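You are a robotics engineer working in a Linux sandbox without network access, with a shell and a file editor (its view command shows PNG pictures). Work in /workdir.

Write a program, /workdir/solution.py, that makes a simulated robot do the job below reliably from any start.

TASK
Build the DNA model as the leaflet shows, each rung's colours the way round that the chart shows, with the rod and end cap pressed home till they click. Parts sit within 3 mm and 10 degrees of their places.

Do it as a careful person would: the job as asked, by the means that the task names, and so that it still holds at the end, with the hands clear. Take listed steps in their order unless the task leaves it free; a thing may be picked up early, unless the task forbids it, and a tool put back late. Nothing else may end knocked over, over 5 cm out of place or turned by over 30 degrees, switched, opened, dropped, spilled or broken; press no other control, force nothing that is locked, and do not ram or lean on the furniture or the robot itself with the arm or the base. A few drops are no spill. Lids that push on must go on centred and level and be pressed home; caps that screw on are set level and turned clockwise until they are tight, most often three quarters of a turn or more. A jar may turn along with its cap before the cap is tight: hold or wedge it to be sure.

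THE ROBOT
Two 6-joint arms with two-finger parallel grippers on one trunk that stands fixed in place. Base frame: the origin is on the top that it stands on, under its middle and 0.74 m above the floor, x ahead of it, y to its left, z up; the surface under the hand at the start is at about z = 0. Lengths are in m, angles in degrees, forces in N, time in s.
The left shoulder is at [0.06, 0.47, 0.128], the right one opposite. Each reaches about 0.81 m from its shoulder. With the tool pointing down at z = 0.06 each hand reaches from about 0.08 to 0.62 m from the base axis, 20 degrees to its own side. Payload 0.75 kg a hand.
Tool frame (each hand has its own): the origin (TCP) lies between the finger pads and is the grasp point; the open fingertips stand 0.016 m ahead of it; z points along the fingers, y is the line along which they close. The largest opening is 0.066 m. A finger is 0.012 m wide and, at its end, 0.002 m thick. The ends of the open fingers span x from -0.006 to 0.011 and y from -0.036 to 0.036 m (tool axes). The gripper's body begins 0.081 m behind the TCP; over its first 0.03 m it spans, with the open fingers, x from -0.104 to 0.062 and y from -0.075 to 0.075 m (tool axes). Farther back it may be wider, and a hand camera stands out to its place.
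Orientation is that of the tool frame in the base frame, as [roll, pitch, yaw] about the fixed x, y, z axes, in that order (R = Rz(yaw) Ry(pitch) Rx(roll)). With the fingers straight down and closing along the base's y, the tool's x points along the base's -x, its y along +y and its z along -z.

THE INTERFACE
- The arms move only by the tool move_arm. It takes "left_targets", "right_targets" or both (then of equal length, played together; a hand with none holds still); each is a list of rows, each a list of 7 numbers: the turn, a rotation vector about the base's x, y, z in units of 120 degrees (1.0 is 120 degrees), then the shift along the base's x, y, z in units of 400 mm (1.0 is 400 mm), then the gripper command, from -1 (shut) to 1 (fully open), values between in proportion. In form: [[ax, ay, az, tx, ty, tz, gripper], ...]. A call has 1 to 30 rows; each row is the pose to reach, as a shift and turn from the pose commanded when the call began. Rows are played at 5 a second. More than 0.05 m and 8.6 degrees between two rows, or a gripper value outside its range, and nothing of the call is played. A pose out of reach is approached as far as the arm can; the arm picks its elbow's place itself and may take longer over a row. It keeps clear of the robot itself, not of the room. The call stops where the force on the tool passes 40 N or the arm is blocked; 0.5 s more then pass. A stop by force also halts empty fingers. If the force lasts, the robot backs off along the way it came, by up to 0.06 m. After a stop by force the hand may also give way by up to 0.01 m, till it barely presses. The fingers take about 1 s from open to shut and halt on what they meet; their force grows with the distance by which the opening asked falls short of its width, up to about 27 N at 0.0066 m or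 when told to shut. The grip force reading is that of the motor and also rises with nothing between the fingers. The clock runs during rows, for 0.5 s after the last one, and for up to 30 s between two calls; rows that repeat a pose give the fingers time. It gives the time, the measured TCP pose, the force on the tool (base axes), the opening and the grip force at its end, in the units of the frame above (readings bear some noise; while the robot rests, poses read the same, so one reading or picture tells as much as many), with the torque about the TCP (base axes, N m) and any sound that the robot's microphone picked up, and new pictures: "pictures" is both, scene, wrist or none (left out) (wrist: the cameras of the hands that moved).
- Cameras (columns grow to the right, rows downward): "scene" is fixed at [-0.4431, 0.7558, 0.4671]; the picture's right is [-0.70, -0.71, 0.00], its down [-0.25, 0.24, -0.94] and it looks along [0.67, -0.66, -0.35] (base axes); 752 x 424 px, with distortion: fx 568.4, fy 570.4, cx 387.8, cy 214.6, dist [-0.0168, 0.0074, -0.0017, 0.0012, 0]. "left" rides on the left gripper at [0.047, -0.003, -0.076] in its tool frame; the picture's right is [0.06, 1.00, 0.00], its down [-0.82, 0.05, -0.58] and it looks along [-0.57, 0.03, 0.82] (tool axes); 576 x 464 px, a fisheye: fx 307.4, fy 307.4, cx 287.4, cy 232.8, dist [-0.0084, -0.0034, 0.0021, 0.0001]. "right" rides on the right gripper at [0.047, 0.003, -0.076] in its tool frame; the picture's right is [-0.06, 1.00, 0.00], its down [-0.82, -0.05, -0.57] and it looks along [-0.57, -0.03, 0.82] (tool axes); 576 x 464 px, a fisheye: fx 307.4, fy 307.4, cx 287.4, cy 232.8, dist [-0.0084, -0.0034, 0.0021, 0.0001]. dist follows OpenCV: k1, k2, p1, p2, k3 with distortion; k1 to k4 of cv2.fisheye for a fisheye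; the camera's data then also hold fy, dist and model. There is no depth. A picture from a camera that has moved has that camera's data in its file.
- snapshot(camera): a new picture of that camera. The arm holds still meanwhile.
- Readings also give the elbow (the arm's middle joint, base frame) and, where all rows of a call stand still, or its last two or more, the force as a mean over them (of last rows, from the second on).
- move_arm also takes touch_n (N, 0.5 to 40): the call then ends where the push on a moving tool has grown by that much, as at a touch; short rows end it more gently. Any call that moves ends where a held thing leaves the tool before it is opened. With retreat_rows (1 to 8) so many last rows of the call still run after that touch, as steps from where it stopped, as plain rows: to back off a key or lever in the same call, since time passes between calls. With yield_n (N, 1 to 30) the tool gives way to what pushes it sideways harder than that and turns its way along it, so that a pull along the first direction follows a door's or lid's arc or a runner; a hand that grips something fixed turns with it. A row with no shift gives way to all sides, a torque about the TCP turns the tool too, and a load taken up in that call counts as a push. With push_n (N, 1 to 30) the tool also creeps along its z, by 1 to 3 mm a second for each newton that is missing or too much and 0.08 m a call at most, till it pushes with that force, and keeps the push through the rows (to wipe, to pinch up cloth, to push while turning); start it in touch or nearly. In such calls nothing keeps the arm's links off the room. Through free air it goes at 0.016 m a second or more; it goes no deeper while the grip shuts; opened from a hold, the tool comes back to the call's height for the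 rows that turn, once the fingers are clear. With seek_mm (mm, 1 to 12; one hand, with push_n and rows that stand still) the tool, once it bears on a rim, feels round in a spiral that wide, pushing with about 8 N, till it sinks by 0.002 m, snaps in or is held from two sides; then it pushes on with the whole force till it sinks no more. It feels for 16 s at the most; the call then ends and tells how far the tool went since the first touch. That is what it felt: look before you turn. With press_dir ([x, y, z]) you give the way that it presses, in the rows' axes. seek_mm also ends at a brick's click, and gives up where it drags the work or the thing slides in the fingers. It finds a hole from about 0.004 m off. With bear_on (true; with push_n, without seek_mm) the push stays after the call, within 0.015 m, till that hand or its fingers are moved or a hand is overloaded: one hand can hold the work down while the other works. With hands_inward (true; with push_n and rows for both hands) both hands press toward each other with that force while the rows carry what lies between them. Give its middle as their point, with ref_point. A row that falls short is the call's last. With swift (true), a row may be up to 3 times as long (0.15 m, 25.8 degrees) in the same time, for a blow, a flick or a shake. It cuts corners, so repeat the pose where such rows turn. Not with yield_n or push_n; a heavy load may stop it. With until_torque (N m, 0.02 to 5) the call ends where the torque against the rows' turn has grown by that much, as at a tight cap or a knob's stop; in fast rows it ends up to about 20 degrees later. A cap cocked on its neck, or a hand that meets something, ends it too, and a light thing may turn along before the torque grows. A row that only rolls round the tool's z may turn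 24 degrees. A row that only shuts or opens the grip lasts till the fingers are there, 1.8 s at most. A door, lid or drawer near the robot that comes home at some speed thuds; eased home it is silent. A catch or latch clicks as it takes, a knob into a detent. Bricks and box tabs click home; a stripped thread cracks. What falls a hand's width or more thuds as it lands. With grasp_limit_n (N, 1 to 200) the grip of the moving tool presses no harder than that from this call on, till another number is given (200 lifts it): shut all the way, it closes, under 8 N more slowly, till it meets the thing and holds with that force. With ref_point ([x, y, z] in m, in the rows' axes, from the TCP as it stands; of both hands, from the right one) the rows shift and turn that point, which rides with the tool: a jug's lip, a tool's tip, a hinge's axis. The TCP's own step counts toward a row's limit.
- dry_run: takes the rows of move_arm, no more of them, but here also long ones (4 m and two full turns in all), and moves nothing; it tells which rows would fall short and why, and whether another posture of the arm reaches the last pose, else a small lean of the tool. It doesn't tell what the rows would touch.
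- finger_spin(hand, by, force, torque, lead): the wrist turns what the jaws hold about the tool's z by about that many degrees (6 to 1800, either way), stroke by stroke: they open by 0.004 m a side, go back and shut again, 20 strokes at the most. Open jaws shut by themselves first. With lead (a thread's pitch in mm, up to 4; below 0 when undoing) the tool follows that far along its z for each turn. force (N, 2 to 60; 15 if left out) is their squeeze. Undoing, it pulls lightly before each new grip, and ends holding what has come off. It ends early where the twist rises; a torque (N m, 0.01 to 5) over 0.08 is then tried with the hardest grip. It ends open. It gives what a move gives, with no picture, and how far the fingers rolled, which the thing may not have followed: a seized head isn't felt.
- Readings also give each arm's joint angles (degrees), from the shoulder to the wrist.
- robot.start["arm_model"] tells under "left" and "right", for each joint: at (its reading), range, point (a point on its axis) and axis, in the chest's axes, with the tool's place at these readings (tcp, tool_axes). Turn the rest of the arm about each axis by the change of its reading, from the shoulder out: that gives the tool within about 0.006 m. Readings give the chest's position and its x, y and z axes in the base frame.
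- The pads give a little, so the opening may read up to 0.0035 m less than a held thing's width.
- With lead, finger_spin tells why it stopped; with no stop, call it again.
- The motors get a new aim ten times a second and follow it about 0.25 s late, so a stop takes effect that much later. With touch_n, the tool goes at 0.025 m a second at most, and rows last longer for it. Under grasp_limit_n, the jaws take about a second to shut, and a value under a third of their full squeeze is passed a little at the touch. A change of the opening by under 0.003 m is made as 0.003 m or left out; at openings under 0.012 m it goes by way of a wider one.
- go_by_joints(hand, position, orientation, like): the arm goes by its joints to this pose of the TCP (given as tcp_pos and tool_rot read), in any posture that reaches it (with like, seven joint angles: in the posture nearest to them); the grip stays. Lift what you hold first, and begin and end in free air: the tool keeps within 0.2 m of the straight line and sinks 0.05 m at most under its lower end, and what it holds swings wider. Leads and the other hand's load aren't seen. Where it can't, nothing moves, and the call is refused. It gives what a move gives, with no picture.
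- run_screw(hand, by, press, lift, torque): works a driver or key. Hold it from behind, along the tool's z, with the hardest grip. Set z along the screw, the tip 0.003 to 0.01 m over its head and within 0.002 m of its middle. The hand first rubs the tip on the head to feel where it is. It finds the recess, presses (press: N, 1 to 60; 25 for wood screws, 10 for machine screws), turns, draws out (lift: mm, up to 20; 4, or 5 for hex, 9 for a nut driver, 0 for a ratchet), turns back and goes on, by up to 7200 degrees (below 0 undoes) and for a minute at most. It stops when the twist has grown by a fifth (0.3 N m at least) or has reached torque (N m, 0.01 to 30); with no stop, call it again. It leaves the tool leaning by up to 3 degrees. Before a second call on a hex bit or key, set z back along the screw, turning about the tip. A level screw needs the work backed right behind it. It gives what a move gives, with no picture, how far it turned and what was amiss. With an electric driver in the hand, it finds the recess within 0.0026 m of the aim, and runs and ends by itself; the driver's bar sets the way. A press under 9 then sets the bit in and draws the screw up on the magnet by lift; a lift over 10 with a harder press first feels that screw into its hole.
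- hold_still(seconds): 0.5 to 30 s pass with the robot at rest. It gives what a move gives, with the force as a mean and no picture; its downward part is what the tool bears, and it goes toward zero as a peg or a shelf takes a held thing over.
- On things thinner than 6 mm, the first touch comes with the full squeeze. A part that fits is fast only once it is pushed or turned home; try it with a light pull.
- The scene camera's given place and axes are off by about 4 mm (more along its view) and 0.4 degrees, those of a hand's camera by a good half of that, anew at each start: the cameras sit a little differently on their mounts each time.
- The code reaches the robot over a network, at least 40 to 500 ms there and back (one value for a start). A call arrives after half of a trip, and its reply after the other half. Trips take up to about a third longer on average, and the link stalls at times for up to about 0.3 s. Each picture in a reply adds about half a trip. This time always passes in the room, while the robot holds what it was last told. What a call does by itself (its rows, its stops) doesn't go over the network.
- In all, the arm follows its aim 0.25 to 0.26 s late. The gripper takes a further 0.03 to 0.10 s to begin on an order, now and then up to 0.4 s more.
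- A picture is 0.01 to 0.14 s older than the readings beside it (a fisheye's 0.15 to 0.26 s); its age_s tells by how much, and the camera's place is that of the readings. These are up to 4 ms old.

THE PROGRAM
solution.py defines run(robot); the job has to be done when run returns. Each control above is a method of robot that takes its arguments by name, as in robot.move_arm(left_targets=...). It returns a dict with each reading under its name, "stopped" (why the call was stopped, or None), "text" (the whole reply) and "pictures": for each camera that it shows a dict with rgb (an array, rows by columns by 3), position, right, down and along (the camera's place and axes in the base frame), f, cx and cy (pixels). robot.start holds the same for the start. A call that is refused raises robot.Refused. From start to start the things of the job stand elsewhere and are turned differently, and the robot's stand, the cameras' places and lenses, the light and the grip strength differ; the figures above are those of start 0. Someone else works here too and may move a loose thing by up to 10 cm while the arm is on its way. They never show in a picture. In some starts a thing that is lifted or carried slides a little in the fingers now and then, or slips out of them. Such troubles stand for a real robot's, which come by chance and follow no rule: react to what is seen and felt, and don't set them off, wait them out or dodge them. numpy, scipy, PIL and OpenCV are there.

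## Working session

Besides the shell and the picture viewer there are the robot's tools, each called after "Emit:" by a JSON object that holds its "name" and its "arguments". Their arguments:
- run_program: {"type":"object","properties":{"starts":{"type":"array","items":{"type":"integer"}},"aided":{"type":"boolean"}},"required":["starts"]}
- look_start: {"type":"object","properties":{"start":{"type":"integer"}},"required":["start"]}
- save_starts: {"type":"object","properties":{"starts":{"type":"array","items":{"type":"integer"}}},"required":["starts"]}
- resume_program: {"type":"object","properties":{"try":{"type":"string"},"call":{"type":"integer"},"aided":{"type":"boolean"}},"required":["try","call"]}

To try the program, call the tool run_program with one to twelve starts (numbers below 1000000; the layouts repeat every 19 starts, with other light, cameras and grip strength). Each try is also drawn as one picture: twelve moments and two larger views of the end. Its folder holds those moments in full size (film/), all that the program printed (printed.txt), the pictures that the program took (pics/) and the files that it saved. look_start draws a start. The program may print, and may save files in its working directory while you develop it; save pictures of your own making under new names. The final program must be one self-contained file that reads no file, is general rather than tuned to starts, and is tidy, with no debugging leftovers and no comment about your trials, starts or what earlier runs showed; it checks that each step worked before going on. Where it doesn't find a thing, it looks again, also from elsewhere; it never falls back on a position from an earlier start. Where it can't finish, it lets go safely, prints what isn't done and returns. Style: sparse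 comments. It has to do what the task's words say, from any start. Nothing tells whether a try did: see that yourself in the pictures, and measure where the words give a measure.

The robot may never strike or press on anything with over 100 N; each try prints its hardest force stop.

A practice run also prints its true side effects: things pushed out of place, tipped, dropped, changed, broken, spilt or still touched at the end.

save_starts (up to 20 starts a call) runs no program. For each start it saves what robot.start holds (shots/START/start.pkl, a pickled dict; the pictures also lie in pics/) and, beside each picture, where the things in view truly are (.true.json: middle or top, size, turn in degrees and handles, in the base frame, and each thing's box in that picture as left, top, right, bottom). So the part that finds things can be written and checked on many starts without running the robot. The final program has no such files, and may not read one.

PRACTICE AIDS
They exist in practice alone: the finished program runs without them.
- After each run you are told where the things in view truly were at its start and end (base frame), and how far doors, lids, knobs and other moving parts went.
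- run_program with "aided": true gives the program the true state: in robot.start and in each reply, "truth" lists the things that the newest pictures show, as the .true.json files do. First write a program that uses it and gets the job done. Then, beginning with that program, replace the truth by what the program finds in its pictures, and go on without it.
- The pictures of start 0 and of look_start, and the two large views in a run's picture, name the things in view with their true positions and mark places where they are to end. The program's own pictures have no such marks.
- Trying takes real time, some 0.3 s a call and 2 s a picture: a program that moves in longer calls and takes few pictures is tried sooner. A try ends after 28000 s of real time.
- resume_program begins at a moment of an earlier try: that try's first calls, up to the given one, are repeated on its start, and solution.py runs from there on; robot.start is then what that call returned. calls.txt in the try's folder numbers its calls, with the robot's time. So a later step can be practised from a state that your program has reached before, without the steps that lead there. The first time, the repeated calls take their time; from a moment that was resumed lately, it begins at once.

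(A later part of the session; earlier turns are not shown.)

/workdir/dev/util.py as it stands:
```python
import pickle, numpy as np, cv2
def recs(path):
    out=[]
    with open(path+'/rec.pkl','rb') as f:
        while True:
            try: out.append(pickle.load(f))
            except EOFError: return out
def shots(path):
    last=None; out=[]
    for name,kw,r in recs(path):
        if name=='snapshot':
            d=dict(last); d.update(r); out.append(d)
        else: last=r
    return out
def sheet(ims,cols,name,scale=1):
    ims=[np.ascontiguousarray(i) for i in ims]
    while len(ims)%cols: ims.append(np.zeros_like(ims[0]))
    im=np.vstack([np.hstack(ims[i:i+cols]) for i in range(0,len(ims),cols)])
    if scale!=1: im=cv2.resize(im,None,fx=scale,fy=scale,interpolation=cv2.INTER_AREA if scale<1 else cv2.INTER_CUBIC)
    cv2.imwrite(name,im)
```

```bash
cd /workdir/runs/033_start23; sed -n '/^STEP 9/,/^STEP 10/p' log.txt | cut -c1-200 | head -120 | tail -95
```

```text
  move yellow right (176, 90, (0, 0, 12.5)) [ 0.465 -0.21   0.   ] [ 0.276 -0.128  0.   ] False
   glide right 20 [1.7 0.2 2.7] 0.4 [-0.1 -0.7 -3.3] [-0.18 -0.77 -0.33 -0.07  0.1   0.19]
   402 fit yellow share 0.64 110 [-0.   0.9 -0.5 -0.   0.  -0. ]
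   MARKS yellow [np.float64(1.0), np.float64(1.0)]
   glide right 44 [-1.7  0.  -1.4] 0.4 [0.8 0.5 0.5] [ 0.27  0.78  0.33 -0.02 -0.1   0.2 ]
   glide right 9 [-0.8 -0.4  0. ] 0.35 [2.2 1.1 2.2] [0.25 0.81 0.33 0.13 0.01 0.2 ]
   glide right 5 [ 0.1 -0.4  0. ] 0.28 [0.7 0.4 2.5] [0.22 0.81 0.23 0.06 0.06 0.14]
   glide right 4 [2.9 1.3 3.4] 0.93 [-4.4 -2.7  0.9] [ 0.2   0.69  0.04 -0.01 -0.1   0.1 ]
   glide right 20 [ 0.4 -0.4 -1.1] 0.11 [-0.5 -0.8 -2.4] [ 0.16 -0.76 -0.33 -0.1   0.07  0.06]
   glide right 8 [-1.3 -1.6 -1.4] 0.63 [1.  0.3 2. ] [ 0.09  0.81  0.33 -0.13  0.08 -0.1 ]
   glide right 7 [ 0.8 -0.1  1.4] 0.17 [2.4 0.8 2. ] [ 0.04  0.77  0.28 -0.13 -0.07 -0.2 ]
   glide right 3 [ 0.5 -0.3  0.6] 0.17 [ 0.3 -0.7  1.2] [-0.    0.77  0.33 -0.13 -0.1  -0.2 ]
   opening 0.0268 [ 0.7 -0.1  1.8  0.2  0.2 -0.6]
   glide right 20 [0.3 0.7 1.2] 0.16 [-0.3  0.9 -1.7] [ 0.   -0.81 -0.33  0.01  0.1   0.2 ]
   glide right 19 [-0.1  0.3  1.8] 0.46 [0.2 0.3 1.3] [ 0.27  0.55  0.33 -0.12 -0.1   0.2 ]
   glide right 6 [ 0.3 -0.1  1.5] 0.23 [1.2 1.6 1.7] [ 0.23  0.6   0.33 -0.13 -0.1   0.2 ]
   glide right 4 [ 0.2 -0.6 -1.1] 0.14 [ 1.2 -0.8  8.5] [ 0.14  0.71  0.33 -0.06 -0.1   0.18]
   glide right 60 [1.1 2.5 1.6] 0.23 [ 0.2  0.4 -2.4] [ 0.21 -0.58 -0.33 -0.02  0.1   0.04]
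  plan yellow ends 15 merit 21
  move yellow left (176, 48, (0, 0, 12.5)) [ 0.276 -0.127  0.   ] [0.423 0.034 0.14 ] True
   glide left 140 [-0.   0.6 -0.1] 0.43 [-0.8  0.7  2.8] [ 0.27  0.83  0.3  -0.13  0.05  0.2 ]
   422 fit yellow share 0.58 98 [ 0.7  0.5 -0.4 -0.  -0.   0.7]
   MARKS yellow [np.float64(1.0), np.float64(0.75)]
   glide left 44 [-1.7 -1.6  1.2] 0.24 [-2.6  5.1  2. ] [-0.27  0.86 -0.33  0.13 -0.08 -0.2 ]
   glide left 8 [ 0.5  0.2 -0.3] 0.16 [-2.6  5.2  1. ] [-0.25  0.87 -0.32  0.1  -0.1  -0.2 ]
   glide left 5 [-0.1  0.9  0.7] 0.25 [-2.9  5.8  0.7] [-0.27  0.78 -0.19  0.08 -0.1  -0.2 ]
   glide left 3 [-1.2  0.3  0.4] 0.5 [-1.7  4.   2.4] [-0.27  0.83 -0.29  0.13 -0.03 -0.04]
   opening 0.0268 [ 1.6 -1.5  1.5  0.6  0.4 -0.4]
   glide left 140 [2.5 0.7 0.1] 0.36 [ 0.4 -0.9 -2.9] [ 0.15 -0.79 -0.33  0.13  0.1  -0.2 ]
   top [-1.   -0.25] 0.52 0.27 39
   430 fit yellow share 0.81 111 [-0.6 -0.3 -0.3 -0.8 -0.6 -0.6]
   HOLD yellow True [ 1.4  0.2  0.8 -0.2  1.  -0.9]
   glide left 47 [ 0.  -1.8  3.6] 0.63 [-4.6  3.8 -3.4] [ 0.25  0.74 -0.33 -0.13  0.05  0.2 ]
   glide left 2 [-0.6  1.  -1.1] 0.63 [-1.8  1.4 -0.6] [ 0.13  0.74 -0.33  0.12  0.09  0.06]
   glide left 10 [-0.7 -0.8 -1.6] 0.34 [ 4.6 -5.4  1.8] [-0.27 -0.69  0.33  0.13 -0.1   0.2 ]
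   glide left 7 [-0.  -1.3 -2.2] 0.26 [ 4.5 -4.9  1.9] [-0.27 -0.57  0.33 -0.13 -0.1   0.2 ]
   glide left 6 [-0.1  0.1  0. ] 0.62 [ 4.  -3.7  1.7] [-0.27 -0.51  0.25 -0.01  0.   -0.13]
   glide left 12 [-0.1  0.4 -9.8] 1.44 [ 2.5 -2.3  5.3] [-0.34  0.13  0.62  0.33  0.33 -0.08]
   SINK yellow [ 0.1 -0.4  9.8]
   glide left 31 [-0.5  0.6  2.1] 0.26 [-4.6  5.  -2. ] [-0.22  0.73 -0.33  0.12  0.1  -0.2 ]
   top [-0.75 -0.75] 0.51 0.26 41
   439 fit yellow share 0.85 111 [-0.  -0.  -0.1 -0.2 -0.1  0. ]
   HOLD yellow True [ 1.5  0.2  0.7 -0.4  1.  -1. ]
   glide left 51 [0.5 0.3 1.9] 0.36 [-3.5  3.7 -2.1] [ 0.26  0.69 -0.33 -0.01  0.06  0.08]
   glide left 1 [-0.6 -0.8 -0.2] 0.47 [ 3.  -2.9  0. ] [ 0.24 -0.74  0.33 -0.03 -0.1   0.01]
   glide left 9 [-0.7 -0.1 -2.1] 0.15 [ 5.  -5.2  1.1] [ 0.18 -0.74  0.33 -0.13 -0.1   0.2 ]
   glide left 7 [-1.  -0.3 -0.6] 0.38 [ 4.9 -4.8  2.4] [ 0.14 -0.74  0.33 -0.13 -0.1   0.2 ]
   glide left 4 [-0.1 -0.2 -0.2] 0.19 [ 4.3 -4.6  3.2] [ 0.09 -0.72  0.32 -0.08 -0.1   0.09]
   glide left 13 [ 0.4 -0.9 -8.9] 1.09 [ 2.5 -2.3  4.6] [0.02 0.02 0.46 0.02 0.1  0.19]
   SINK yellow [-0.4  0.9  8.9]
   glide left 31 [1.6 0.2 2.7] 0.68 [-3.5  3.7 -3.2] [ 0.04  0.74 -0.33  0.13  0.1  -0.2 ]
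   top [-0.75 -0.5 ] 0.55 0.27 40
   448 fit yellow share 0.85 116 [ 0.1 -0.   0.1 -0.1 -0.1  0. ]
   HOLD yellow True [ 1.4  0.2  0.8 -0.4  1.1 -1.1]
   glide left 50 [2.7 0.1 3.6] 0.36 [-4.6  3.7 -3.6] [ 0.27  0.74 -0.33 -0.09  0.1   0.2 ]
   glide left 3 [-0.5  0.7 -0.4] 0.35 [-4.6  3.7 -3.1] [ 0.26  0.6  -0.06 -0.03 -0.1   0.2 ]
   glide left 9 [-1.4  0.5 -3.7] 0.23 [ 4.5 -5.3  1.3] [ 0.26 -0.74  0.33 -0.13 -0.1   0.2 ]
   glide left 9 [-0.9 -1.2  1.3] 0.4 [ 4.9 -4.7  1.7] [ 0.23 -0.68  0.16 -0.13  0.05  0.2 ]
   glide left 3 [1.1 1.4 0.5] 0.75 [ 0.6 -0.9  3.3] [ 0.17  0.74  0.18  0.13  0.06 -0.16]
   glide left 12 [ -0.7   1.9 -11.9] 1.47 [-1.3 -0.6  9.4] [ 0.15  1.04  1.51  0.54 -0.19  0.08]
   SINK yellow [ 0.7 -1.9 11.9]
   glide left 31 [0.9 0.2 2.8] 0.49 [-3.8  4.7 -2.8] [ 0.2   0.69 -0.33  0.13  0.02 -0.2 ]
   top [-0.75 -1.  ] 0.54 0.28 39
   457 fit yellow share 0.84 114 [ 0.   0.  -0.   0.  -0.1  0. ]
   HOLD yellow True [ 1.5  0.2  0.8 -0.4  1.3 -1.1]
   glide left 46 [ 2.  -0.2  1.9] 0.29 [-3.9  3.  -2.7] [ 0.27  0.74 -0.33 -0.13  0.1   0.2 ]
   glide left 2 [-0.   0.9 -1.1] 0.27 [-2.6  1.8 -0.9] [ 0.27  0.72 -0.18 -0.13 -0.05  0.2 ]
   glide left 10 [-0.6  0.1 -2.1] 0.35 [ 5.3 -6.1  0.2] [ 0.2  -0.72  0.33 -0.08 -0.07  0.13]
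   glide left 7 [-0.2 -0.2 -3. ] 0.13 [ 3.7 -3.9  1.6] [ 0.17 -0.69  0.33 -0.13 -0.1   0.2 ]
   glide left 6 [-0.3 -0.6 -0.2] 0.14 [ 3.3 -3.8  2.4] [ 0.04 -0.66  0.33 -0.04 -0.1   0.08]
   glide left 13 [-0.1 -1.1 -2.1] 0.39 [ 3.2 -2.8  0.8] [-0.32 -0.34  0.16 -0.25  0.06  0.5 ]
   SINK yellow [0.1 1.1 2.1]
   glide left 49 [-0.1 -1.5  0.7] 0.39 [-2.1  3.6  4.6] [-0.27  0.74  0.16 -0.13  0.03  0.2 ]
   glide left 48 [ 0.  -1.5  1.6] 0.4 [-2.8  4.6  4.6] [-0.27  0.74  0.26 -0.02 -0.1  -0.06]
   glide left 9 [-2.1 -0.8 -4.8] 0.4 [-4.7  8.7  8.4] [-0.55  0.95  0.86 -0.17 -0.65 -0.06]
   SINK yellow [2.1 0.8 4.8]
   glide left 60 [0.4 2.1 0.4] 0.21 [ 3.6 -3.3  0.4] [ 0.27 -0.68  0.33  0.13  0.1  -0.15]
   469 fit foot share 0.40 126 [-0.5 -0.   0.8 -0.  -0.   5.2]
  TROUBLE yellow the model is not where it was
TRUE foot [0.421, 0.037] -100 | nam:z11,a180,t8,d48 bla:z30,a325,t0,d0 red:z46,a1,t0,d1 red:z62,a218,t0,d0 yel:z78,a76,t0,d0 yel:z94,a293,t0,d0 yel:z110,a330,t0,d0 cen:z12,a105,t0,d0 red:z126,a188,t0,
locate foot 0.58
  ways [0.4, 0.3218978102189781, 0.5132616487455197]
  SEARCH [('cap', 0.33, 0.5), ('red', 0.15, 0.28), ('red', 0.39, 0.3), ('red', 0.43, 0.24), ('yellow', 0.32, -0.47), ('yellow', 0.42, 0.03), ('yellow', 0.42, 0.49)]
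   496 fit foot share 0.37 151 [-0.1 -1.3  0.7 -0.  -0.   2.7]
  TROUBLE yellow the model is not where it was
TRUE foot [0.421, 0.037] -100 | nam:z11,a180,t8,d48 bla:z30,a325,t0,d0 red:z46,a1,t0,d1 red:z62,a218,t0,d0 yel:z78,a76,t0,d0 yel:z94,a293,t0,d0 yel:z110,a330,t0,d0 cen:z12,a105,t0,d0 red:z126,a188,t0,
locate foot 0.52
  ways [0.4, 0.37574850299401197, 0.5216117216117216]
  SEARCH [('cap', 0.33, 0.5), ('red', 0.15, 0.28), ('red', 0.39, 0.3), ('red', 0.43, 0.24), ('yellow', 0.32, -0.47), ('yellow', 0.42, 0.03), ('yellow', 0.42, 0.49)]
   523 fit foot share 0.41 151 [ 0.2 -0.7  0.6 -0.  -0.   4. ]
   523 fit yellow share 0.83 119 [ 0.3  0.5  0.3  0.7 -0.1  3.7]
   THERE yellow 0.228 0.252
   CHECK yellow [ 0.3  0.5  0.3  0.7 -0.1  3.7] False
TRUE foot [0.421, 0.037] -100 | nam:z11,a180,t8,d48 bla:z30,a325,t0,d0 red:z46,a1,t0,d1 red:z62,a218,t0,d0 yel:z78,a76,t0,d0 yel:z94,a293,t0,d0 yel:z110,a330,t0,d0 cen:z12,a105,t0,d0 red:z126,a188,t0,
STEP 10 red after call 523 t 1018
```

```bash
cd /workdir; cat src/e_room.py; grep -n "^def \|^class \|^[A-Z_, ]* = " src/c_vision.py src/a_geom.py
```

```text
# ---------------------------------------------------------------- the map of the table

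CELL, CORNER, CELLS = 4 * MM, np.array([-.3, -.8]), (300, 400)
GRID = np.dstack([*(np.indices(CELLS) * CELL + CORNER[:, None, None]), np.zeros(CELLS)])


def cell(P):
    index = np.clip(np.rint((P[..., :2] - CORNER) / CELL).astype(int), 0, np.array(CELLS) - 1)
    return index[..., 0], index[..., 1]


def disc(radius):
    return cv2.getStructuringElement(cv2.MORPH_ELLIPSE, (2 * round(radius / CELL) + 1,) * 2)


def mosaic(views, colour, z):
    """Seen from above: how often each cell shows a colour at height z, and whether it was in sight."""
    total, weight = np.zeros(CELLS), np.zeros(CELLS)
    for view in views:
        P = GRID + (0, 0, z)
        uv = view.project(P)
        w = unit(view.eye - P)[..., 2] ** 8
        total += w * view.sample(view.masks[colour], uv)
        weight += w * view.sample(view.free, uv)
    return total / (weight + 1e-9), weight > .01


def relief(things):
    heights, tops = np.zeros(CELLS, np.float32), []
    for thing in things:
        for form, size, _ in thing.shape:
            if form == 'box':
                P = size.reshape(2, 3)[np.array(list(np.ndindex(2, 2, 2))), range(3)]
            elif form == 'ball':
                P = size[:3] + size[3] * (CIRCLE - DOWN) @ thing.T[:3, :3]
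            else:
                P = np.vstack([size[0] * CIRCLE + (0, 0, z) for z in size[1:]])
            tops.append(move(thing.T, P))
    for P in sorted(tops, key=lambda P: P[:, 2].max()):
        cv2.fillConvexPoly(heights, cv2.convexHull(np.array(cell(P), np.int32).T[:, ::-1].copy()), float(P[:, 2].max()))
    return heights


def robot_relief():
    """The arms' bases, and the mast that leans back from the origin."""
    x, y = GRID[..., 0], GRID[..., 1]
    bases, mast = np.hypot(x - .06, np.abs(y) - .47), np.hypot(x, y)
    parts = ((bases < .11, .02), (bases < .068, .085), (bases < .046, .17), (mast < .053, .045), (mast < .046, .07),
             (mast < .035, .105), ((np.abs(y) < .022) & (x < .02), .1 + 3 * (.02 - x)))
    return np.max([where * height for where, height in parts], 0).astype(np.float32)


class Room:
    """What is known of the table and the things on it."""

    def __init__(self):
        self.things, self.model, self.stored, self.wall = [], [], [], -1
        self.table, self.fixed = np.ones(CELLS, bool), np.zeros(CELLS, np.float32)

    def of(self, *kinds):
        return [t for t in self.things if t.kind in kinds and t not in self.model]

    def about(self):
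        """The loose parts that lie about."""
        return [t for t in self.of(*LOOSE) if t.middle[2] < 35 * MM]

    def find_ground(self, views):
        """Finds the bare table, and from it the boards that lean behind it and the wall."""
        x, y = GRID[..., 0], GRID[..., 1]
        share, seen = mosaic(views, 'bare', 0)
        bare = cv2.morphologyEx((share > .5).astype(np.uint8), cv2.MORPH_OPEN, disc(8 * MM))
        bare[(x < .38) & (cv2.dilate(relief(self.things), disc(12 * MM)) > 0)] = 1
        bare = cv2.morphologyEx(bare, cv2.MORPH_CLOSE, disc(40 * MM))
        labels = ndimage.label(bare)[0]
        self.table = ndimage.binary_fill_holes(labels == np.bincount(labels[labels > 0]).argmax())
        edge = ndimage.minimum_filter1d(np.where(~self.table & (x > .38), x, 1).min(0), 7)
        self.fixed = np.clip(1.4 * (x - edge + CELL), 0, .27).astype(np.float32)
        self.wall = np.percentile(np.where(self.table, y, 0).min(1)[(x[:, 0] > .28) & (x[:, 0] < .45)], 80)
        self.fixed[y < self.wall - CELL] = 1
        print('wall', self.wall) #dbg
        self.fixed = np.maximum(self.fixed, robot_relief())

    def heights(self, margin, skip=()):
        return cv2.dilate(np.maximum(self.fixed, relief(t for t in self.things if t not in skip)), disc(margin))

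    def locate(self, kind, views):
        """Finds the foot or the holder by its colour, and carries along what stands in it."""
        colour, z, half, group = dict(foot=('foot', 8 * MM, (75 * MM, 55 * MM), self.model),
                                      holder=('wood', 18 * MM, (73 * MM, 28 * MM), self.stored))[kind]
        (own, _), (bare, _) = mosaic(views, colour, z), mosaic(views, 'bare', z)
        own, bare = (own * self.table).astype(np.float32), bare.astype(np.float32)
        offsets, best = np.mgrid[-28:29, -28:29].transpose(1, 2, 0) * CELL, (0, None)
        for a in np.arange(0, 180, 3) * DEG:
            beyond = (np.abs(offsets @ rz(a)[:2, :2]) - half).max(-1)
            inside, around = np.float32(beyond < 0), np.float32((beyond >= 0) & (beyond < 12 * MM))
            score = (cv2.filter2D(own, -1, inside - around) + cv2.filter2D(bare, -1, .3 * around - inside)) / inside.sum()
            if score.max() > best[0]:
                best = score.max(), pose(rz(a), GRID[np.unravel_index(score.argmax(), CELLS)])
        print('locate', kind, round(float(best[0]), 2)) #dbg
        if best[0] < .3:
            return
        if not group:
            group += [Thing(kind, best[1])] + [Thing(k, best[1] @ T) for k, T in IN_HOLDER.items() if kind == 'holder']
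            self.things += group
        near = sorted(views, key=lambda v: norm(v.eye - best[1][:3, 3]) + 1 - v.shows(move(best[1], SPAN)).mean())[:3]
        trials = [(.4, group[0].T)]
        for a in (0, np.pi):
            put(group, best[1] @ turn(a))
            trials.append((fit(near, group, self.things, UNSURE, (8, 5, 3, 2))[0], group[0].T))
        print('  ways', [t[0] for t in trials]) #dbg
        put(group, on_table(max(trials, key=lambda trial: trial[0])[1]))

    def refit(self, view, group, spread, least=.4, **how):
        """Fits things that are known roughly; leaves them as they were if the picture does not bear them out."""
        before = group[0].T
        share, count = fit([view], group, self.things, spread, **how)
        show(view, group[0], share, count, before) #dbg
        if share < least or count < 8:
            put(group, before)
        return share >= least and count >= 8

    def confirm(self, view, part):
        """Finds a part from close by. A loose one that is not there is forgotten."""
        if part in self.stored:
            return self.refit(view, self.stored, UNSURE, .3)
        seen = not view.lacks(part) if tilt(part.T) > 50 * DEG else self.refit(view, [part], UNSURE, .2) and view.bears_out(part)
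        if tilt(part.T) > 1: show(view, part, 0, 0, part.T) #dbg
        print('   MARKS', part.kind, [view.share(*m) for m in part.marks()]) #dbg
        if not seen:
            self.things.remove(part)
        return part in self.things

    def update(self, view):
        """Forgets loose parts that have gone, and notes those that are new or have moved."""
        gone = [t for t in self.about() if norm(t.p - view.eye) < .45 and view.lacks(t)]
        self.things = [t for t in self.things if t not in gone]
        missing = [kind for kind in LOOSE if sum(t.kind == kind and not t.fallen for t in self.things) < LOOSE[kind]]
        for thing, _, _ in view.spot(missing):
            same = [t for t in self.about() if t.kind == thing.kind and norm(t.middle - thing.middle) < 22 * MM]
            others = [t for t in self.things if t not in same and t.kind != 'foot']
            screens = others if thing.kind in ROUND else self.model[1:] + self.stored
            if not self.table[cell(thing.p)] or norm(thing.p - view.eye) > .48 or view.hides(screens, move(thing.T, SPAN / 3)):
                continue
            if any(t.askew and not t.fallen or alike(thing, t, 5 * MM, 5 * DEG) for t in same):
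                continue
            thing.fallen = same[0].fallen if same else thing.kind in missing
            if thing.fallen:
                real = not any(map(thing.overlaps, others))
            else:
                share, count = fit([view], [thing], others + self.model[:1], UNSURE, (6, 3, 2))
                real = share > .6 and count > 20
            if real: print('   new' if not same else '   moved', thing.kind, thing.p.round(3), thing.fallen) #dbg
            if real and same:
                same[0].move_to(thing.T)
            elif real:
                self.things.append(thing)
src/c_vision.py:6:FINGER = np.array([(s * x, y, z) for s in (1, -1) for x, y, z in (
src/c_vision.py:11:UNSURE = np.r_[10 * MM, 10 * MM, .3 * MM, .1 * DEG, .1 * DEG, 10 * DEG]
src/c_vision.py:12:STANDING = np.r_[10 * MM, 10 * MM, 1 * MM, .1 * DEG, .1 * DEG, 10 * DEG]
src/c_vision.py:13:ANY_WAY = np.r_[4 * MM, 4 * MM, 2 * MM, 8 * DEG, 8 * DEG, 10 * DEG]
src/c_vision.py:14:HALF_TURN = np.arange(-90, 90, 2) * DEG
src/c_vision.py:17:def picture_pose(picture):
src/c_vision.py:22:class View:
src/c_vision.py:84:            Q = move(inv(self.geometry.mount()), (FINGER + (0, self.opening / 2, 0)) * (1, s, 1))
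src/c_vision.py:129:                A, B = self.on_level(pair, 9 * MM)
src/c_vision.py:130:                T = pose(rz(np.arctan2(*(A - B)[1::-1])), (A + B) / 2 * (1, 1, 0))
src/c_vision.py:161:        P = centre + radius * across[norm(across) < 1] @ self.T[:3, :3].T
src/c_vision.py:162:        P = P[self.shows(P)]
src/c_vision.py:173:        W = move(thing.T, P)
src/c_vision.py:214:        Q = move(inv(self.T) @ T, P)
src/c_vision.py:220:def carry_over(T):
src/c_vision.py:222:    R = T[:3, :3]
src/c_vision.py:226:def put(group, T):
src/c_vision.py:233:def fit(views, group, scene, spread, reaches=(10, 7, 4, 2.5, 2), frame=None):
src/c_vision.py:245:                J = J @ carry_over(inv(view.T) @ frame)
src/c_vision.py:254:def match_face(view, T, scene, marks):
src/c_vision.py:256:    P = np.dstack([*np.mgrid[-13:13.1:.4, -13:13.1:.4], np.full((66, 66), 16)]) * MM
src/c_vision.py:274:def find_teeth(view, spacer, scene):
src/c_vision.py:285:def settle(views, part, scene):
src/c_vision.py:308:def find_top(view, top, scene):
src/c_vision.py:313:    P = top + np.vstack([2.95 * MM * ring, 5 * MM * ring[4:13] - 2.2 * MM * Z, *flanks])
src/a_geom.py:11:MM, DEG = 1e-3, np.pi / 180
src/a_geom.py:12:SIDES, DOWN = {'left': 1, 'right': -1}, np.array([0, 0, -1])
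src/a_geom.py:13:CIRCLE = np.array([(np.cos(a), np.sin(a), 0) for a in np.arange(16) * np.pi / 8])
src/a_geom.py:16:class Trouble(Exception):
src/a_geom.py:22:def rx(a):
src/a_geom.py:27:def ry(a):
src/a_geom.py:32:def rz(a):
src/a_geom.py:37:def pose(R=np.eye(3), p=(0, 0, 0)):
src/a_geom.py:38:    T = np.eye(4)
src/a_geom.py:43:def shift(x=0., y=0., z=0.):
src/a_geom.py:47:def turn(a):
src/a_geom.py:51:def inv(T):
src/a_geom.py:55:def twist(x):
src/a_geom.py:59:def untwist(T):
src/a_geom.py:63:def move(T, P):
src/a_geom.py:67:def norm(v):
src/a_geom.py:71:def unit(v):
src/a_geom.py:75:def wrap(a, period=2 * np.pi):
src/a_geom.py:79:def yaw(T):
src/a_geom.py:83:def tilt(T):
src/a_geom.py:87:def on_table(T):
src/a_geom.py:91:def apart(A, B):
src/a_geom.py:95:def between(A, B, f):
src/a_geom.py:96:    R = Rotation.from_rotvec(untwist(B @ inv(A))[3:] * f).as_matrix()
src/a_geom.py:100:def hand(heading, pitch, p, camera_up=True):
src/a_geom.py:102:    R = rz(heading) @ ry(pitch + np.pi / 2)
src/a_geom.py:106:UPPER_ARM, FOREARM, WRIST = np.array([.05955, 0, .3]), .3, .1997
src/a_geom.py:107:Q_LOW = np.array([-170, -95, 20, -170, 12, -171]) * DEG
src/a_geom.py:108:Q_HIGH = np.array([170, 67, 164, 170, 122, 171]) * DEG
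src/a_geom.py:111:def shoulder(side):
src/a_geom.py:115:def chain(side, q):
src/a_geom.py:129:def fk(side, q):
src/a_geom.py:133:def ik(side, T):
src/a_geom.py:140:    M = (rz(q0) @ ry(q1 + q2)).T @ T[:3, :3]
src/a_geom.py:145:def from_base(q):
src/a_geom.py:152:def gravity(side, q):
src/a_geom.py:161:class Geometry:
```

```bash
cd /workdir/runs; grep "^TRUE\|^STEP\|  move \|CHECK" 033_start4/log.txt | cut -c1-260 | sed 's/foot \[0.421, 0.037\] -100//; s/,t0,d[01]//g; s/z[0-9]*,//g' | tail -n +14 | head -60; cat ../dev/ov.py; cat ../dev/st.py
```

```text
TRUE  | nam:a180,t0,d45 bla:a324 cen:a107
STEP 3 red after call 135 t 258
  move red right (176, 48, (0, 0, 12.5)) [ 0.287 -0.198 -0.   ] [0.423 0.035 0.047] True
   CHECK red [-0.1 -0.1 -0.4  0.3  0.5 -2.2] False
TRUE  | nam:a180,t0,d45 bla:a323 red:a358 cen:a107
STEP 4 red after call 162 t 313
  move red left (176, 48, (0, 0, 12.5)) [0.396 0.388 0.   ] [0.422 0.034 0.061] True
   CHECK red [ 0.3  0.4  0.3 -0.8  0.2 -0.1] False
TRUE  | nam:a180,t0,d45 bla:a323 red:a0 red:a216 cen:a107
STEP 5 yellow after call 197 t 383
  move yellow left (4, 48, (0, 0, 12.5)) [0.222 0.013 0.   ] [0.423 0.034 0.078] True
   CHECK yellow [-0.6 -0.2  0.6  0.2 -0.5  0.5] False
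TRUE  | nam:a180,t0,d45 bla:a323 red:a0 red:a216 yel:a73 cen:a107
STEP 6 yellow after call 223 t 433
  move yellow left (169, 48, (0, 0, 12.5)) [0.434 0.166 0.   ] [0.423 0.034 0.094] True
   CHECK yellow [ 0.2 -0.   0.2  1.1  0.8  1. ] False
TRUE  | nam:a180,t0,d45 bla:a324 red:a0 red:a216 yel:a73 yel:a289 cen:a107
STEP 7 yellow after call 275 t 514
  move yellow right (169, 48, (0, 0, 12.5)) [ 0.437 -0.119  0.   ] [0.423 0.034 0.11 ] True
   CHECK yellow [-0.8 -0.3 -0.8 -0.6  0.5  0.7] False
TRUE  | nam:a180,t0,d45 bla:a324 red:a1 red:a218 yel:a75 yel:a291 yel:a327 cen:a107
STEP 8 red after call 300 t 566
  move red right (-4, 48, (0, 0, 12.5)) [ 0.202 -0.329  0.   ] [0.423 0.034 0.125] True
   CHECK red [-0.4 -0.2  0.5  0.6 -0.  -0.2] False
TRUE  | nam:a180,t0,d45 bla:a324 red:a1 red:a218 yel:a75 yel:a291 yel:a327 cen:a107 red:a183
STEP 9 yellow after call 324 t 614
  move yellow right (176, 90, (0, 0, 12.5)) [ 0.465 -0.209  0.   ] [ 0.276 -0.128  0.   ] False
  move yellow left (176, 48, (0, 0, 12.5)) [ 0.277 -0.127  0.   ] [0.423 0.034 0.141] True
   CHECK yellow [ 0.7 -0.3  1.5  0.2 -0.3  2.8] False
TRUE  | nam:a180,t0,d45 bla:a324 red:a1 red:a218 yel:a75 yel:a293 yel:a330 cen:a107 red:a187 yel:a225
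STEP 10 red after call 364 t 687
  move red left (4, 48, (0, 0, 12.5)) [0.426 0.237 0.   ] [0.422 0.034 0.157] True
   CHECK red [-0.4 -0.4  0.5  0.1 -0.5 -0.8] False
TRUE  | nam:a180,t0,d45 bla:a324 red:a1 red:a218 yel:a75 yel:a293 yel:a330 cen:a107 red:a187 yel:a222 red:a78
STEP 11 red after call 389 t 735
  move red left (-11, 48, (0, 0, 12.5)) [0.148 0.283 0.   ] [0.423 0.034 0.173] True
TRUE  | nam:a180,t0,d45 bla:a324 red:a1 red:a218 yel:a75 yel:a293 yel:a330 cen:a107 red:a187 yel:a222 red:a78
  move red left (-17, 48, (0, 0, 12.5)) [0.21  0.218 0.   ] [0.424 0.034 0.174] True
   CHECK red [-0.7  0.   0.1  0.7 -0.4 -1.4] False
TRUE  | nam:a180,t0,d45 bla:a324 red:a1 red:a218 yel:a75 yel:a293 yel:a330 cen:a107 red:a186 yel:a221 red:a76 red:a112,t0,d
STEP 12 yellow after call 459 t 873
  move yellow left (-11, 75, (0, 0, 12.5)) [0.422 0.493 0.   ] [0.276 0.192 0.   ] False
  move yellow right (-11, 48, (0, 0, 12.5)) [0.275 0.192 0.   ] [0.423 0.034 0.189] True
   CHECK yellow [ 0.1 -0.   0.1 -0.8 -0.1  0.4] False
TRUE  | nam:a180,t0,d45 bla:a324 red:a1 red:a218 yel:a75 yel:a293 yel:a330 cen:a107 red:a186 yel:a221 red:a76 red:a113,t0,d
STEP 13 yellow after call 509 t 969
  move yellow right (169, 48, (0, 0, 12.5)) [ 0.324 -0.47   0.   ] [0.424 0.033 0.205] True
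   CHECK yellow [-0.1 -0.4  0.1 -1.  -0.   0.4] False
TRUE  | nam:a180,t0,d45 bla:a324 red:a1 red:a218 yel:a75 yel:a293 yel:a330 cen:a107 red:a186 yel:a221 red:a76 red:a113,t0,d
STEP 14 red after call 532 t 1013
  move red left (184, 60, (0, 0, 12.5)) [0.39  0.303 0.   ] [0.404 0.288 0.   ] False
  move red left (-11, 48, (0, 0, 12.5)) [0.404 0.288 0.   ] [0.424 0.034 0.22 ] True
   CHECK red [ 0.2 -0.2 -0.2  1.   0.  -0.1] False
TRUE  | nam:a180,t0,d45 bla:a324 red:a1 red:a218 yel:a75 yel:a293 yel:a330 cen:a107 red:a187 yel:a221 red:a77 red:a113,t0,d
STEP 15 cap after call 597 t 1123
  move cap left (0, 55, (0, 0, 15)) [0.328 0.503 0.   ] [0.422 0.034 0.243] True
   CHECK cap [-0.3  0.   1.3  0.1 -0.7  0. ] True
TRUE  | nam:a180,t0,d45 bla:a324 red:a1 red:a218 yel:a75 yel:a293 yel:a330 cen:a107 red:a187 yel:a221 red:a77 red:a113,t0,d
STEP 16 done after call 623 t 1177
import sys,cv2,numpy as np
# usage: ov.py cols scale y0 y1 x0 x1 run:n ...
cols,sc,y0,y1,x0,x1=int(sys.argv[1]),float(sys.argv[2]),*map(int,sys.argv[3:7])
ims=[]
for a in sys.argv[7:]:
    r,ns=a.split(':')
    for n in ns.split(','):
        im=cv2.imread('/workdir/runs/%s/ov%03d_v.jpg'%(r,int(n)))[y0:y1,x0:x1].copy()
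        cv2.putText(im,r[-8:]+' '+n,(5,25),0,.8,(0,255,255),2); ims.append(im)
while len(ims)%cols: ims.append(ims[0]*0)
cv2.imwrite('/tmp/a.jpg',cv2.resize(np.vstack([np.hstack(ims[i:i+cols]) for i in range(0,len(ims),cols)]),None,fx=sc,fy=sc,interpolation=cv2.INTER_AREA))
"""Loads a saved state with its view."""
import sys, pickle, glob, re
from util import *
exec(open('/workdir/dev/sol.py').read().split('def run(robot)')[0], globals())
_t = open('/workdir/dev/tail.py').read()
exec(_t[_t.index('def _live'):_t.index('class _Stop')], globals())
np.set_printoptions(suppress=True, linewidth=200)
_R = {}
live = _live
def state(run, n):
    path = '/workdir/runs/' + run
    if run not in _R: _R.clear(); _R[run] = recs(path)
    R = _R[run]
    f = sorted(glob.glob(path + '/st%03d_*.pkl' % n))[0]
    d, before, k, opening = pickle.load(open(f, 'rb'))
    job = _live(d, {})
    m = re.search(r"RESUME, STATES = \d+, '(.*)'", open(path + '/solution.py').read()).group(1)
    off = pickle.load(open(m, 'rb'))[2] if m else 0
    arm = job.arms[k]
    r = R[n - off][2]
    return job, arm, View(r['pictures'][arm.side], arm.geometry, opening), r.get('truth')
def crop(v, P, half=45, S=4, gain=1):
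    u, w = v.project(P)
    im = cv2.getRectSubPix(np.clip(v.rgb[:, :, ::-1] * gain, 0, 255).astype(np.uint8), (2 * half, 2 * half), (float(u), float(w)))
    return cv2.resize(im, None, fx=S, fy=S, interpolation=cv2.INTER_CUBIC)
```

```bash
cd /workdir; cat src/g_plan.py
```

```text
# ---------------------------------------------------------------- grips and ways

def surface(*corners):
    axes = [np.linspace(a, b, (b - a) // 13 + 2) for a, b in zip(corners[:3], corners[3:])]
    P = np.stack(np.meshgrid(*axes), -1).reshape(-1, 3)
    return P[((P == P.min(0)) | (P == P.max(0))).any(1)] * MM


PALM = np.vstack([surface(40, -12, -90, 62, 12, -69), surface(-35, -75, -111, 35, 75, -81),
                  surface(-108, -25, -140, -30, 25, -81), surface(-35, -35, -240, 35, 35, -111)])
BLADE = np.array([(2.6 + a * np.interp(z, (-56, -34, 16), (31, 23, 5.3)), b * np.interp(z, (-34, 16), (20, 2)), z)
                  for z in np.linspace(16, -81, 11) for a in (-1, 0, 1) for b in (0, 1)]) * MM
PINCH = np.array([2.6, 0, 9]) * MM
BACK = shift(z=-60 * MM)

# How many turns of a part are alike.
SYMMETRY = dict(red=1, yellow=1, spacer=2, cap=24, plate=2, rod=24)


class Grip:
    """The tool's pose on a part, the width between the fingers, and how much speaks against it."""

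    def __init__(self, heading, pitch, point, width, cost, play=22):
        self.T = hand(heading * DEG, pitch * DEG, np.array(point) * MM) @ shift(*-PINCH)
        self.width, self.gape, self.cost = width * MM, (width + play) * MM, cost * DEG
        self.name = (heading, pitch, point) #dbg

    def fits(self, opening):
        return abs(opening + MM - self.width) < min(3.5 * MM, .55 * self.width)


def hub_grips(pitches, headings):
    return [Grip(h, pitch, (0, 0, 12.5), 28, cost) for pitch in pitches for h, cost in headings]


# At a pitch of 48 degrees the camera just clears the rod, and the palm just clears the table.
ALONG_BAR = [(end + s * a, cost) for end in (0, 180) for s in (1, -1) for a, cost in ((4, 0), (11, 1), (17, 5), (24, 14))]
ALL_ROUND = [(a, 0) for a in range(0, 180, 12)]
FITTING = dict(red=hub_grips([48], ALONG_BAR), yellow=hub_grips([48], ALONG_BAR), spacer=hub_grips([48], ALL_ROUND),
               cap=[Grip(0, pitch, (0, 0, 15), 24, (90 - pitch) / 5) for pitch in (90, 75, 65, 55, 47)],
               rod=[Grip(0, pitch, (0, 0, z), 10, (44 - pitch) / 2) for pitch, z in ((44, 42), (38, 65), (30, 90))],
               plate=[Grip(0, pitch, (x, 0, 24), 3, abs(90 - pitch) / 10 + abs(x) / 8)
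                      for pitch in (125, 117, 112, 107, 99, 90, 75, 60, 48) for x in (0, -12, 12, -22, 22)])
# A rung that lies close along an arm's base can only be taken by a bead.
RUNG_GRIPS = hub_grips([90, 75, 60, 48], ALONG_BAR) + [
    Grip(a - s * 90, pitch, (s * 47.5, s * 16.5, 17), 14, 25) for s in (1, -1) for a in (-20, 0, 20) for pitch in (52, 68)]
CARRYING = dict(FITTING, red=RUNG_GRIPS, yellow=RUNG_GRIPS, spacer=hub_grips([90, 70, 50], ALL_ROUND[::2]))
# A fallen part is taken aslant, so that the hand can swing over to the other side.
ASLANT = [(0, 51, 13), (180, 141, 13), (0, 0, 9), (180, 180, 9), (180, 231, 8), (0, 321, 8)]
BY_THE_END = [Grip(90 - s * 90, pitch, (s * 27, 0, 5), 17.6, 0, 38) for s in (1, -1) for pitch in (224, 228)]
TURNING = {kind: [Grip(heading, pitch, (0, 0, z), width, 0) for heading, pitch, z in ASLANT]
           for kind, width in (('cap', 24), ('spacer', 28))} | dict.fromkeys(PAIRS, BY_THE_END)


def raised(T, height):
    return shift(z=height) @ T


def body(side, q, width, cargo=np.zeros((0, 3))):
    """Points of a hand, its forearm and what it carries."""
    places, _, T = chain(side, q)
    finger = BLADE + (0, width / 2, 0)
    forearm = np.linspace(places[2], places[3], 16)[:, None] + 30 * MM * CIRCLE[::4] - (0, 0, 30 * MM)
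    return np.vstack([move(T, np.vstack([PALM, finger, finger * (1, -1, 1), cargo])), *forearm])


def points_of(kind):
    return outline(SHAPES[kind], np.ones(3))[0]


class Space:
    """The room that is free above the table, with a tight and a wide margin."""

    def __init__(self, room, skip=()):
        self.tight, self.wide = room.heights(4 * MM, skip), room.heights(16 * MM, skip)

    @staticmethod
    def gap(heights, P):
        return (P[:, 2] - heights[cell(P)]).min()

    def ease(self, arm, T, width, rise):
        """Room left in the joints to work at a pose, to back off from it and to lift; below 0 where it can't be."""
        poses = [T @ BACK, T] + [raised(T, z) for z in np.linspace(0, rise, int(rise / .09) + 2)[1:]]
        qs, room = [], 15 * DEG
        for P in poses:
            qs.append(ik(arm.side, P))
            room = min(room, arm.leeway(qs[-1]))
            if room < 0 or T[1, 3] * SIDES[arm.side] < -.22:
                return -1
        if np.abs(np.diff(qs, axis=0)).max() > 50 * DEG:
            return -1
        P = body(arm.side, qs[1], width)
        if min(self.gap(self.tight, P - T[:3, 2] * back) for back in (0, .012, .025, .04, .06)) < 2.5 * MM:
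            return -1
        return room if self.gap(self.wide, P) > 0 else room / 2

    def options(self, arms, kind, T, grips, rise=50 * MM):
        """For each arm and grip: its ease, the part's pose and the joint angles, in each of the part's like turns."""
        found, turns = {}, 24 if kind in ROUND and tilt(T) > 50 * DEG else SYMMETRY[kind]
        for a in np.arange(turns) * 2 * np.pi / turns:
            for arm in arms:
                for grip in grips:
                    tool = T @ turn(a) @ grip.T
                    ease = self.ease(arm, tool, grip.gape, rise)
                    if ease > 0:
                        q = ik(arm.side, tool)
                        ease -= 12 * DEG * sum(np.exp(-(span(q, other) / .06) ** 2) for other in arm.shunned)
                        found.setdefault((arm, grip), []).append((ease, T @ turn(a), q))
        return found

    def route(self, arm, goal):
        """A clear way: up from the start, through the joints and down to the goal. Gives its stations."""
        cargo = move(arm.hold, points_of(arm.held.kind)) if arm.held else np.zeros((0, 3))
        here, there, dice = arm.q, ik(arm.side, goal), np.random.default_rng(0)

        def free(q):
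            P = body(arm.side, q, max(arm.width, arm.opening), cargo)
            return self.gap(heights, P) > margin and arm.clearance(q) > margin - 7 * MM

        def above(T):
            qs = [ik(arm.side, T)]
            for z in np.arange(.02, .33, .02):
                q = ik(arm.side, raised(T, z))
                if arm.leeway(q) < -2 * DEG or np.abs(q - qs[-1]).max() > 25 * DEG:
                    break
                qs.append(q)
            return [q for q in qs if free(q)]

        def clear(a, b):
            return all(map(free, np.linspace(a, b, int(span(a, b) / .01) + 3)[1:-1]))

        for heights, margin in ((self.wide, 15 * MM), (self.wide, 5 * MM), (self.tight, 5 * MM)):
            starts, ends = above(arm.T), above(goal)
            ways = [[a, b] for a in starts for b in ends]
            for k in dice.integers(len(ways), size=400) if ways else ():
                via = np.mean(ways[k], 0) + dice.normal((0, -20, 0, 0, 0, 0), 20) * DEG
                if arm.leeway(via) > 0 and free(via):
                    ways.append([ways[k][0], via, ways[k][1]])
            for way in sorted(ways, key=lambda way: sum(map(span, [here] + way, way + [there])) + .1 * len(way)):
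                if all(map(clear, way, way[1:])):
                    return way
            print('   no way with margin', margin, len(starts), len(ends)) #dbg
        raise Trouble('no clear way')

    def usable(self, arm, poses):
        """Those poses that can be taken, in their order, but the cramped ones last."""
        def room(T):
            q = ik(arm.side, T)
            return min(arm.leeway(q) / (5 * DEG), self.gap(self.tight, body(arm.side, q, arm.opening)) / .01, 1)

        return sorted((T for T in poses if room(T) > -.4), key=lambda T: -room(T))


def in_hand(arm):
    """The one option that an arm has on the part that it holds."""
    return {(arm, arm.pinch): [(15 * DEG, arm.held.T, arm.q)]}


def join(picks, ends):
    """The best pair of a way to take a part and a way to set it down: merit, arm, grip and the part's two poses."""
    pairs = [(min(a, b) + .1 * (a + b) - grip.cost - 3 * DEG * norm(qa - qb), arm, grip, A, B)
             for (arm, grip), firsts in picks.items() for a, A, qa in firsts for b, B, qb in ends.get((arm, grip), ())]
    return max(pairs, key=lambda pair: pair[0], default=None)


def lay_bys(room, space, part, rest, holds, headings):
    """Poses of a part on clear spots of the table, the nearest first, with the arm and grip that they face."""
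    clear = cv2.erode(np.uint8(room.table & (space.wide == 0)), disc(16 * MM))[::8, ::8]
    spots, points = GRID[::8, ::8][clear > 0], points_of(part.kind)
    for spot in spots[np.argsort(norm(spots - part.p) + .5 * np.abs(spots[:, 1]))]:
        for arm, grip in holds:
            radial = np.arctan2(*(spot - shoulder(arm.side))[1::-1]) - np.arctan2(*(rest @ grip.T)[1::-1, 2])
            for heading in headings:
                S = pose(rz(radial + heading * DEG), spot) @ rest
                under = cell(move(S, points))
                if not space.wide[under].any() and room.table[under].all():
                    yield arm, grip, S


def relay(room, space, part, picks, ends):
    """The best way to lay a part down so that it can be taken again as one of the ends needs."""
    wanted = sorted(ends, key=lambda key: key[1].cost - max(end[0] for end in ends[key]))
    wanted = [key for arm in {key[0] for key in ends} for key in [k for k in wanted if k[0] is arm][:2]]
    best = None
    for arm, grip, S in lay_bys(room, space, part, UPRIGHT, wanted, (0, 25, -25, 50, -50)) if picks else ():
        again = join(space.options([arm], part.kind, S, [grip]), ends)
        if not again or best and again[0] <= best[0]:
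            continue
        downs = {}
        for carrier, hold in picks:
            downs.update(space.options([carrier], part.kind, S, [hold]))
        first = join(picks, downs)
        if first and (not best or min(first[0], again[0]) > best[0]):
            best = (min(first[0], again[0]), *first[1:])
            if best[0] > 7 * DEG:
                break
    return best


def set_down(room, space, part, picks):
    """A way to lay a part down as nearly upright as it can be, and else so that it can be stood up next."""
    kind = part.kind
    for rest in [LYING] if kind == 'rod' else [UPRIGHT] + (LEANING if kind in PAIRS else [LYING]):
        holds = [key for key in picks if (rest @ key[1].T)[2, 2] < (.2 if kind in PAIRS else -.55)]
        holds.sort(key=lambda key: -max(pick[0] for pick in picks[key]))
        ways = (join(picks, space.options([arm], kind, S, [grip]))
                for arm, grip, S in islice(lay_bys(room, space, part, rest, holds[:3], range(0, 360, 45)), 500)
                if rest is not LYING or kind not in LOOSE or space.options([arm], kind, S, TURNING[kind][:2]))
        best = max(islice(filter(None, ways), 30), key=lambda way: way[0], default=None)
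        if best:
            return best


def plan(room, arms, kind, place, rise):
    """The next move towards a place: part, arm, grip, the part's poses before and after, and if it is the last."""
    skip = [t for t in room.model if t.kind == 'rod'] + [arm.held for arm in arms]
    ends = Space(room, skip).options(arms, kind, place, FITTING[kind], rise)
    if not ends:
        raise Trouble('its place is out of reach')
    holder = next((arm for arm in arms if arm.held), None)
    parts = [holder.held] if holder else [part for part in room.of(kind) if not part.fallen]
    parts.sort(key=lambda part: norm(part.p - place[:3, 3]))
    spaces, moves = {part: Space(room, [part]) for part in parts}, []

    def picks(part, grips):
        return in_hand(holder) if holder else spaces[part].options(arms, kind, part.T, grips)

    upright = [part for part in parts if holder or tilt(part.T) < 50 * DEG]
    for part in upright:
        way = join(picks(part, {grip: 0 for _, grip in ends}), ends)
        moves += [(way[0] + 5 * DEG, part, *way[1:], True)] if way else []
    for part in upright if kind in LOOSE else ():
        if any(move[0] > 5 * DEG for move in moves):
            break
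        way = relay(room, spaces[part], part, picks(part, CARRYING[kind]), ends)
        moves += [(way[0], part, *way[1:], False)] if way else []
    for part in parts if kind in LOOSE and not moves else ():
        way = set_down(room, spaces[part], part, picks(part, TURNING[kind]))
        moves += [(way[0], part, *way[1:], False)] if way else []
    if not moves:
        raise Trouble('there is no way to take it' if parts else 'it is not in sight')
    print('  plan', kind, 'ends', round(max(e[0] for v in ends.values() for e in v) / DEG), 'merit', round(max(m[0] for m in moves) / DEG)) #dbg
    return max(moves, key=lambda move: move[0])[1:]
```

```bash
cd /workdir/runs; sed -n '/^STEP 9/,/^STEP 10/p' 033_start4/log.txt | cut -c1-200 | tail -26 | grep -v TRUE; python ../dev/ov.py 2 0.7 0 928 0 1152 033_start23:457,469
```

```text
   glide left 9 [-0.8 -0.2 -0.1] 0.47 [-2.5  5.1  1.1] [-0.27  0.87 -0.33  0.13  0.1  -0.2 ]
   glide left 5 [-0.4  0.9  0.3] 0.42 [-2.4  5.5  1.3] [-0.22  0.84 -0.29  0.01  0.1  -0.16]
   glide left 3 [-0.4 -0.6 -0.2] 0.25 [-2.3  5.7  1.2] [-0.22  0.88 -0.33 -0.13  0.1   0.02]
   opening 0.0267 [-1.  -0.   0.3  0.1 -0.2 -0.1]
   glide left 120 [ 2.3  1.  -0.1] 0.29 [-0.2 -0.7 -3.1] [-0.03 -0.86 -0.33  0.13  0.1  -0.2 ]
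   top [-1.5 -0.5] 0.47 0.25 48
   352 fit yellow share 0.82 111 [ 0.8 -0.2  0.2 -0.8 -0.8 -0.2]
   HOLD yellow True [-0.7  0.   0.9 -0.4  0.7 -0.6]
   glide left 46 [1.2 0.8 2.9] 0.42 [-4.5  2.9 -2.7] [ 0.27  0.68 -0.33 -0.12  0.07  0.2 ]
   glide left 2 [ 0.4  0.1 -1.3] 0.14 [ 4.5 -4.4  1.8] [ 0.27 -0.7   0.33 -0.08 -0.1   0.2 ]
   glide left 10 [-0.3  0.3 -0.1] 0.23 [ 4.1 -5.1  1.8] [ 0.27 -0.74  0.32 -0.13 -0.02  0.2 ]
   glide left 5 [-0.9  0.1 -0.6] 0.45 [ 4.3 -5.7  1.9] [ 0.27 -0.7   0.32 -0.13  0.03  0.2 ]
   glide left 4 [ 0.6 -0.2 -0.7] 0.42 [ 3.4 -4.8  1.9] [ 0.2  -0.67  0.33 -0.02 -0.1  -0.01]
   glide left 13 [-0.6 -0.3 -4.2] 0.4 [ 2.3 -3.3  3. ] [ 0.04 -0.61  0.93  0.12 -0.59 -0.2 ]
   SINK yellow [0.6 0.3 4.2]
   glide left 50 [-0.3 -0.5 -1.9] 0.28 [-1.4  1.3  2.3] [-0.27  0.73  0.33 -0.08 -0.1   0.1 ]
   glide left 52 [-0.4 -0.8  2. ] 0.09 [-1.4  3.9  4.1] [-0.27  0.72  0.19  0.06  0.04 -0.06]
   glide left 8 [-1.6 -0.6 -4.6] 0.6 [-4.1  5.9  7.8] [-0.46  1.1   0.44  0.09 -0.03 -0.03]
   SINK yellow [1.6 0.6 4.6]
   glide left 60 [-0.6  2.9 -0.7] 0.42 [ 4.3 -3.1 -0.4] [ 0.27 -0.68  0.33  0.07  0.1  -0.19]
   364 fit foot share 0.43 130 [ 0.2 -0.5 -0.7  0.1 -0.   3.2]
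   364 fit yellow share 0.82 120 [ 0.7 -0.3  1.5  0.2 -0.3  2.8]
   THERE yellow 0.233 0.259
   CHECK yellow [ 0.7 -0.3  1.5  0.2 -0.3  2.8] False
STEP 10 red after call 364 t 687
```

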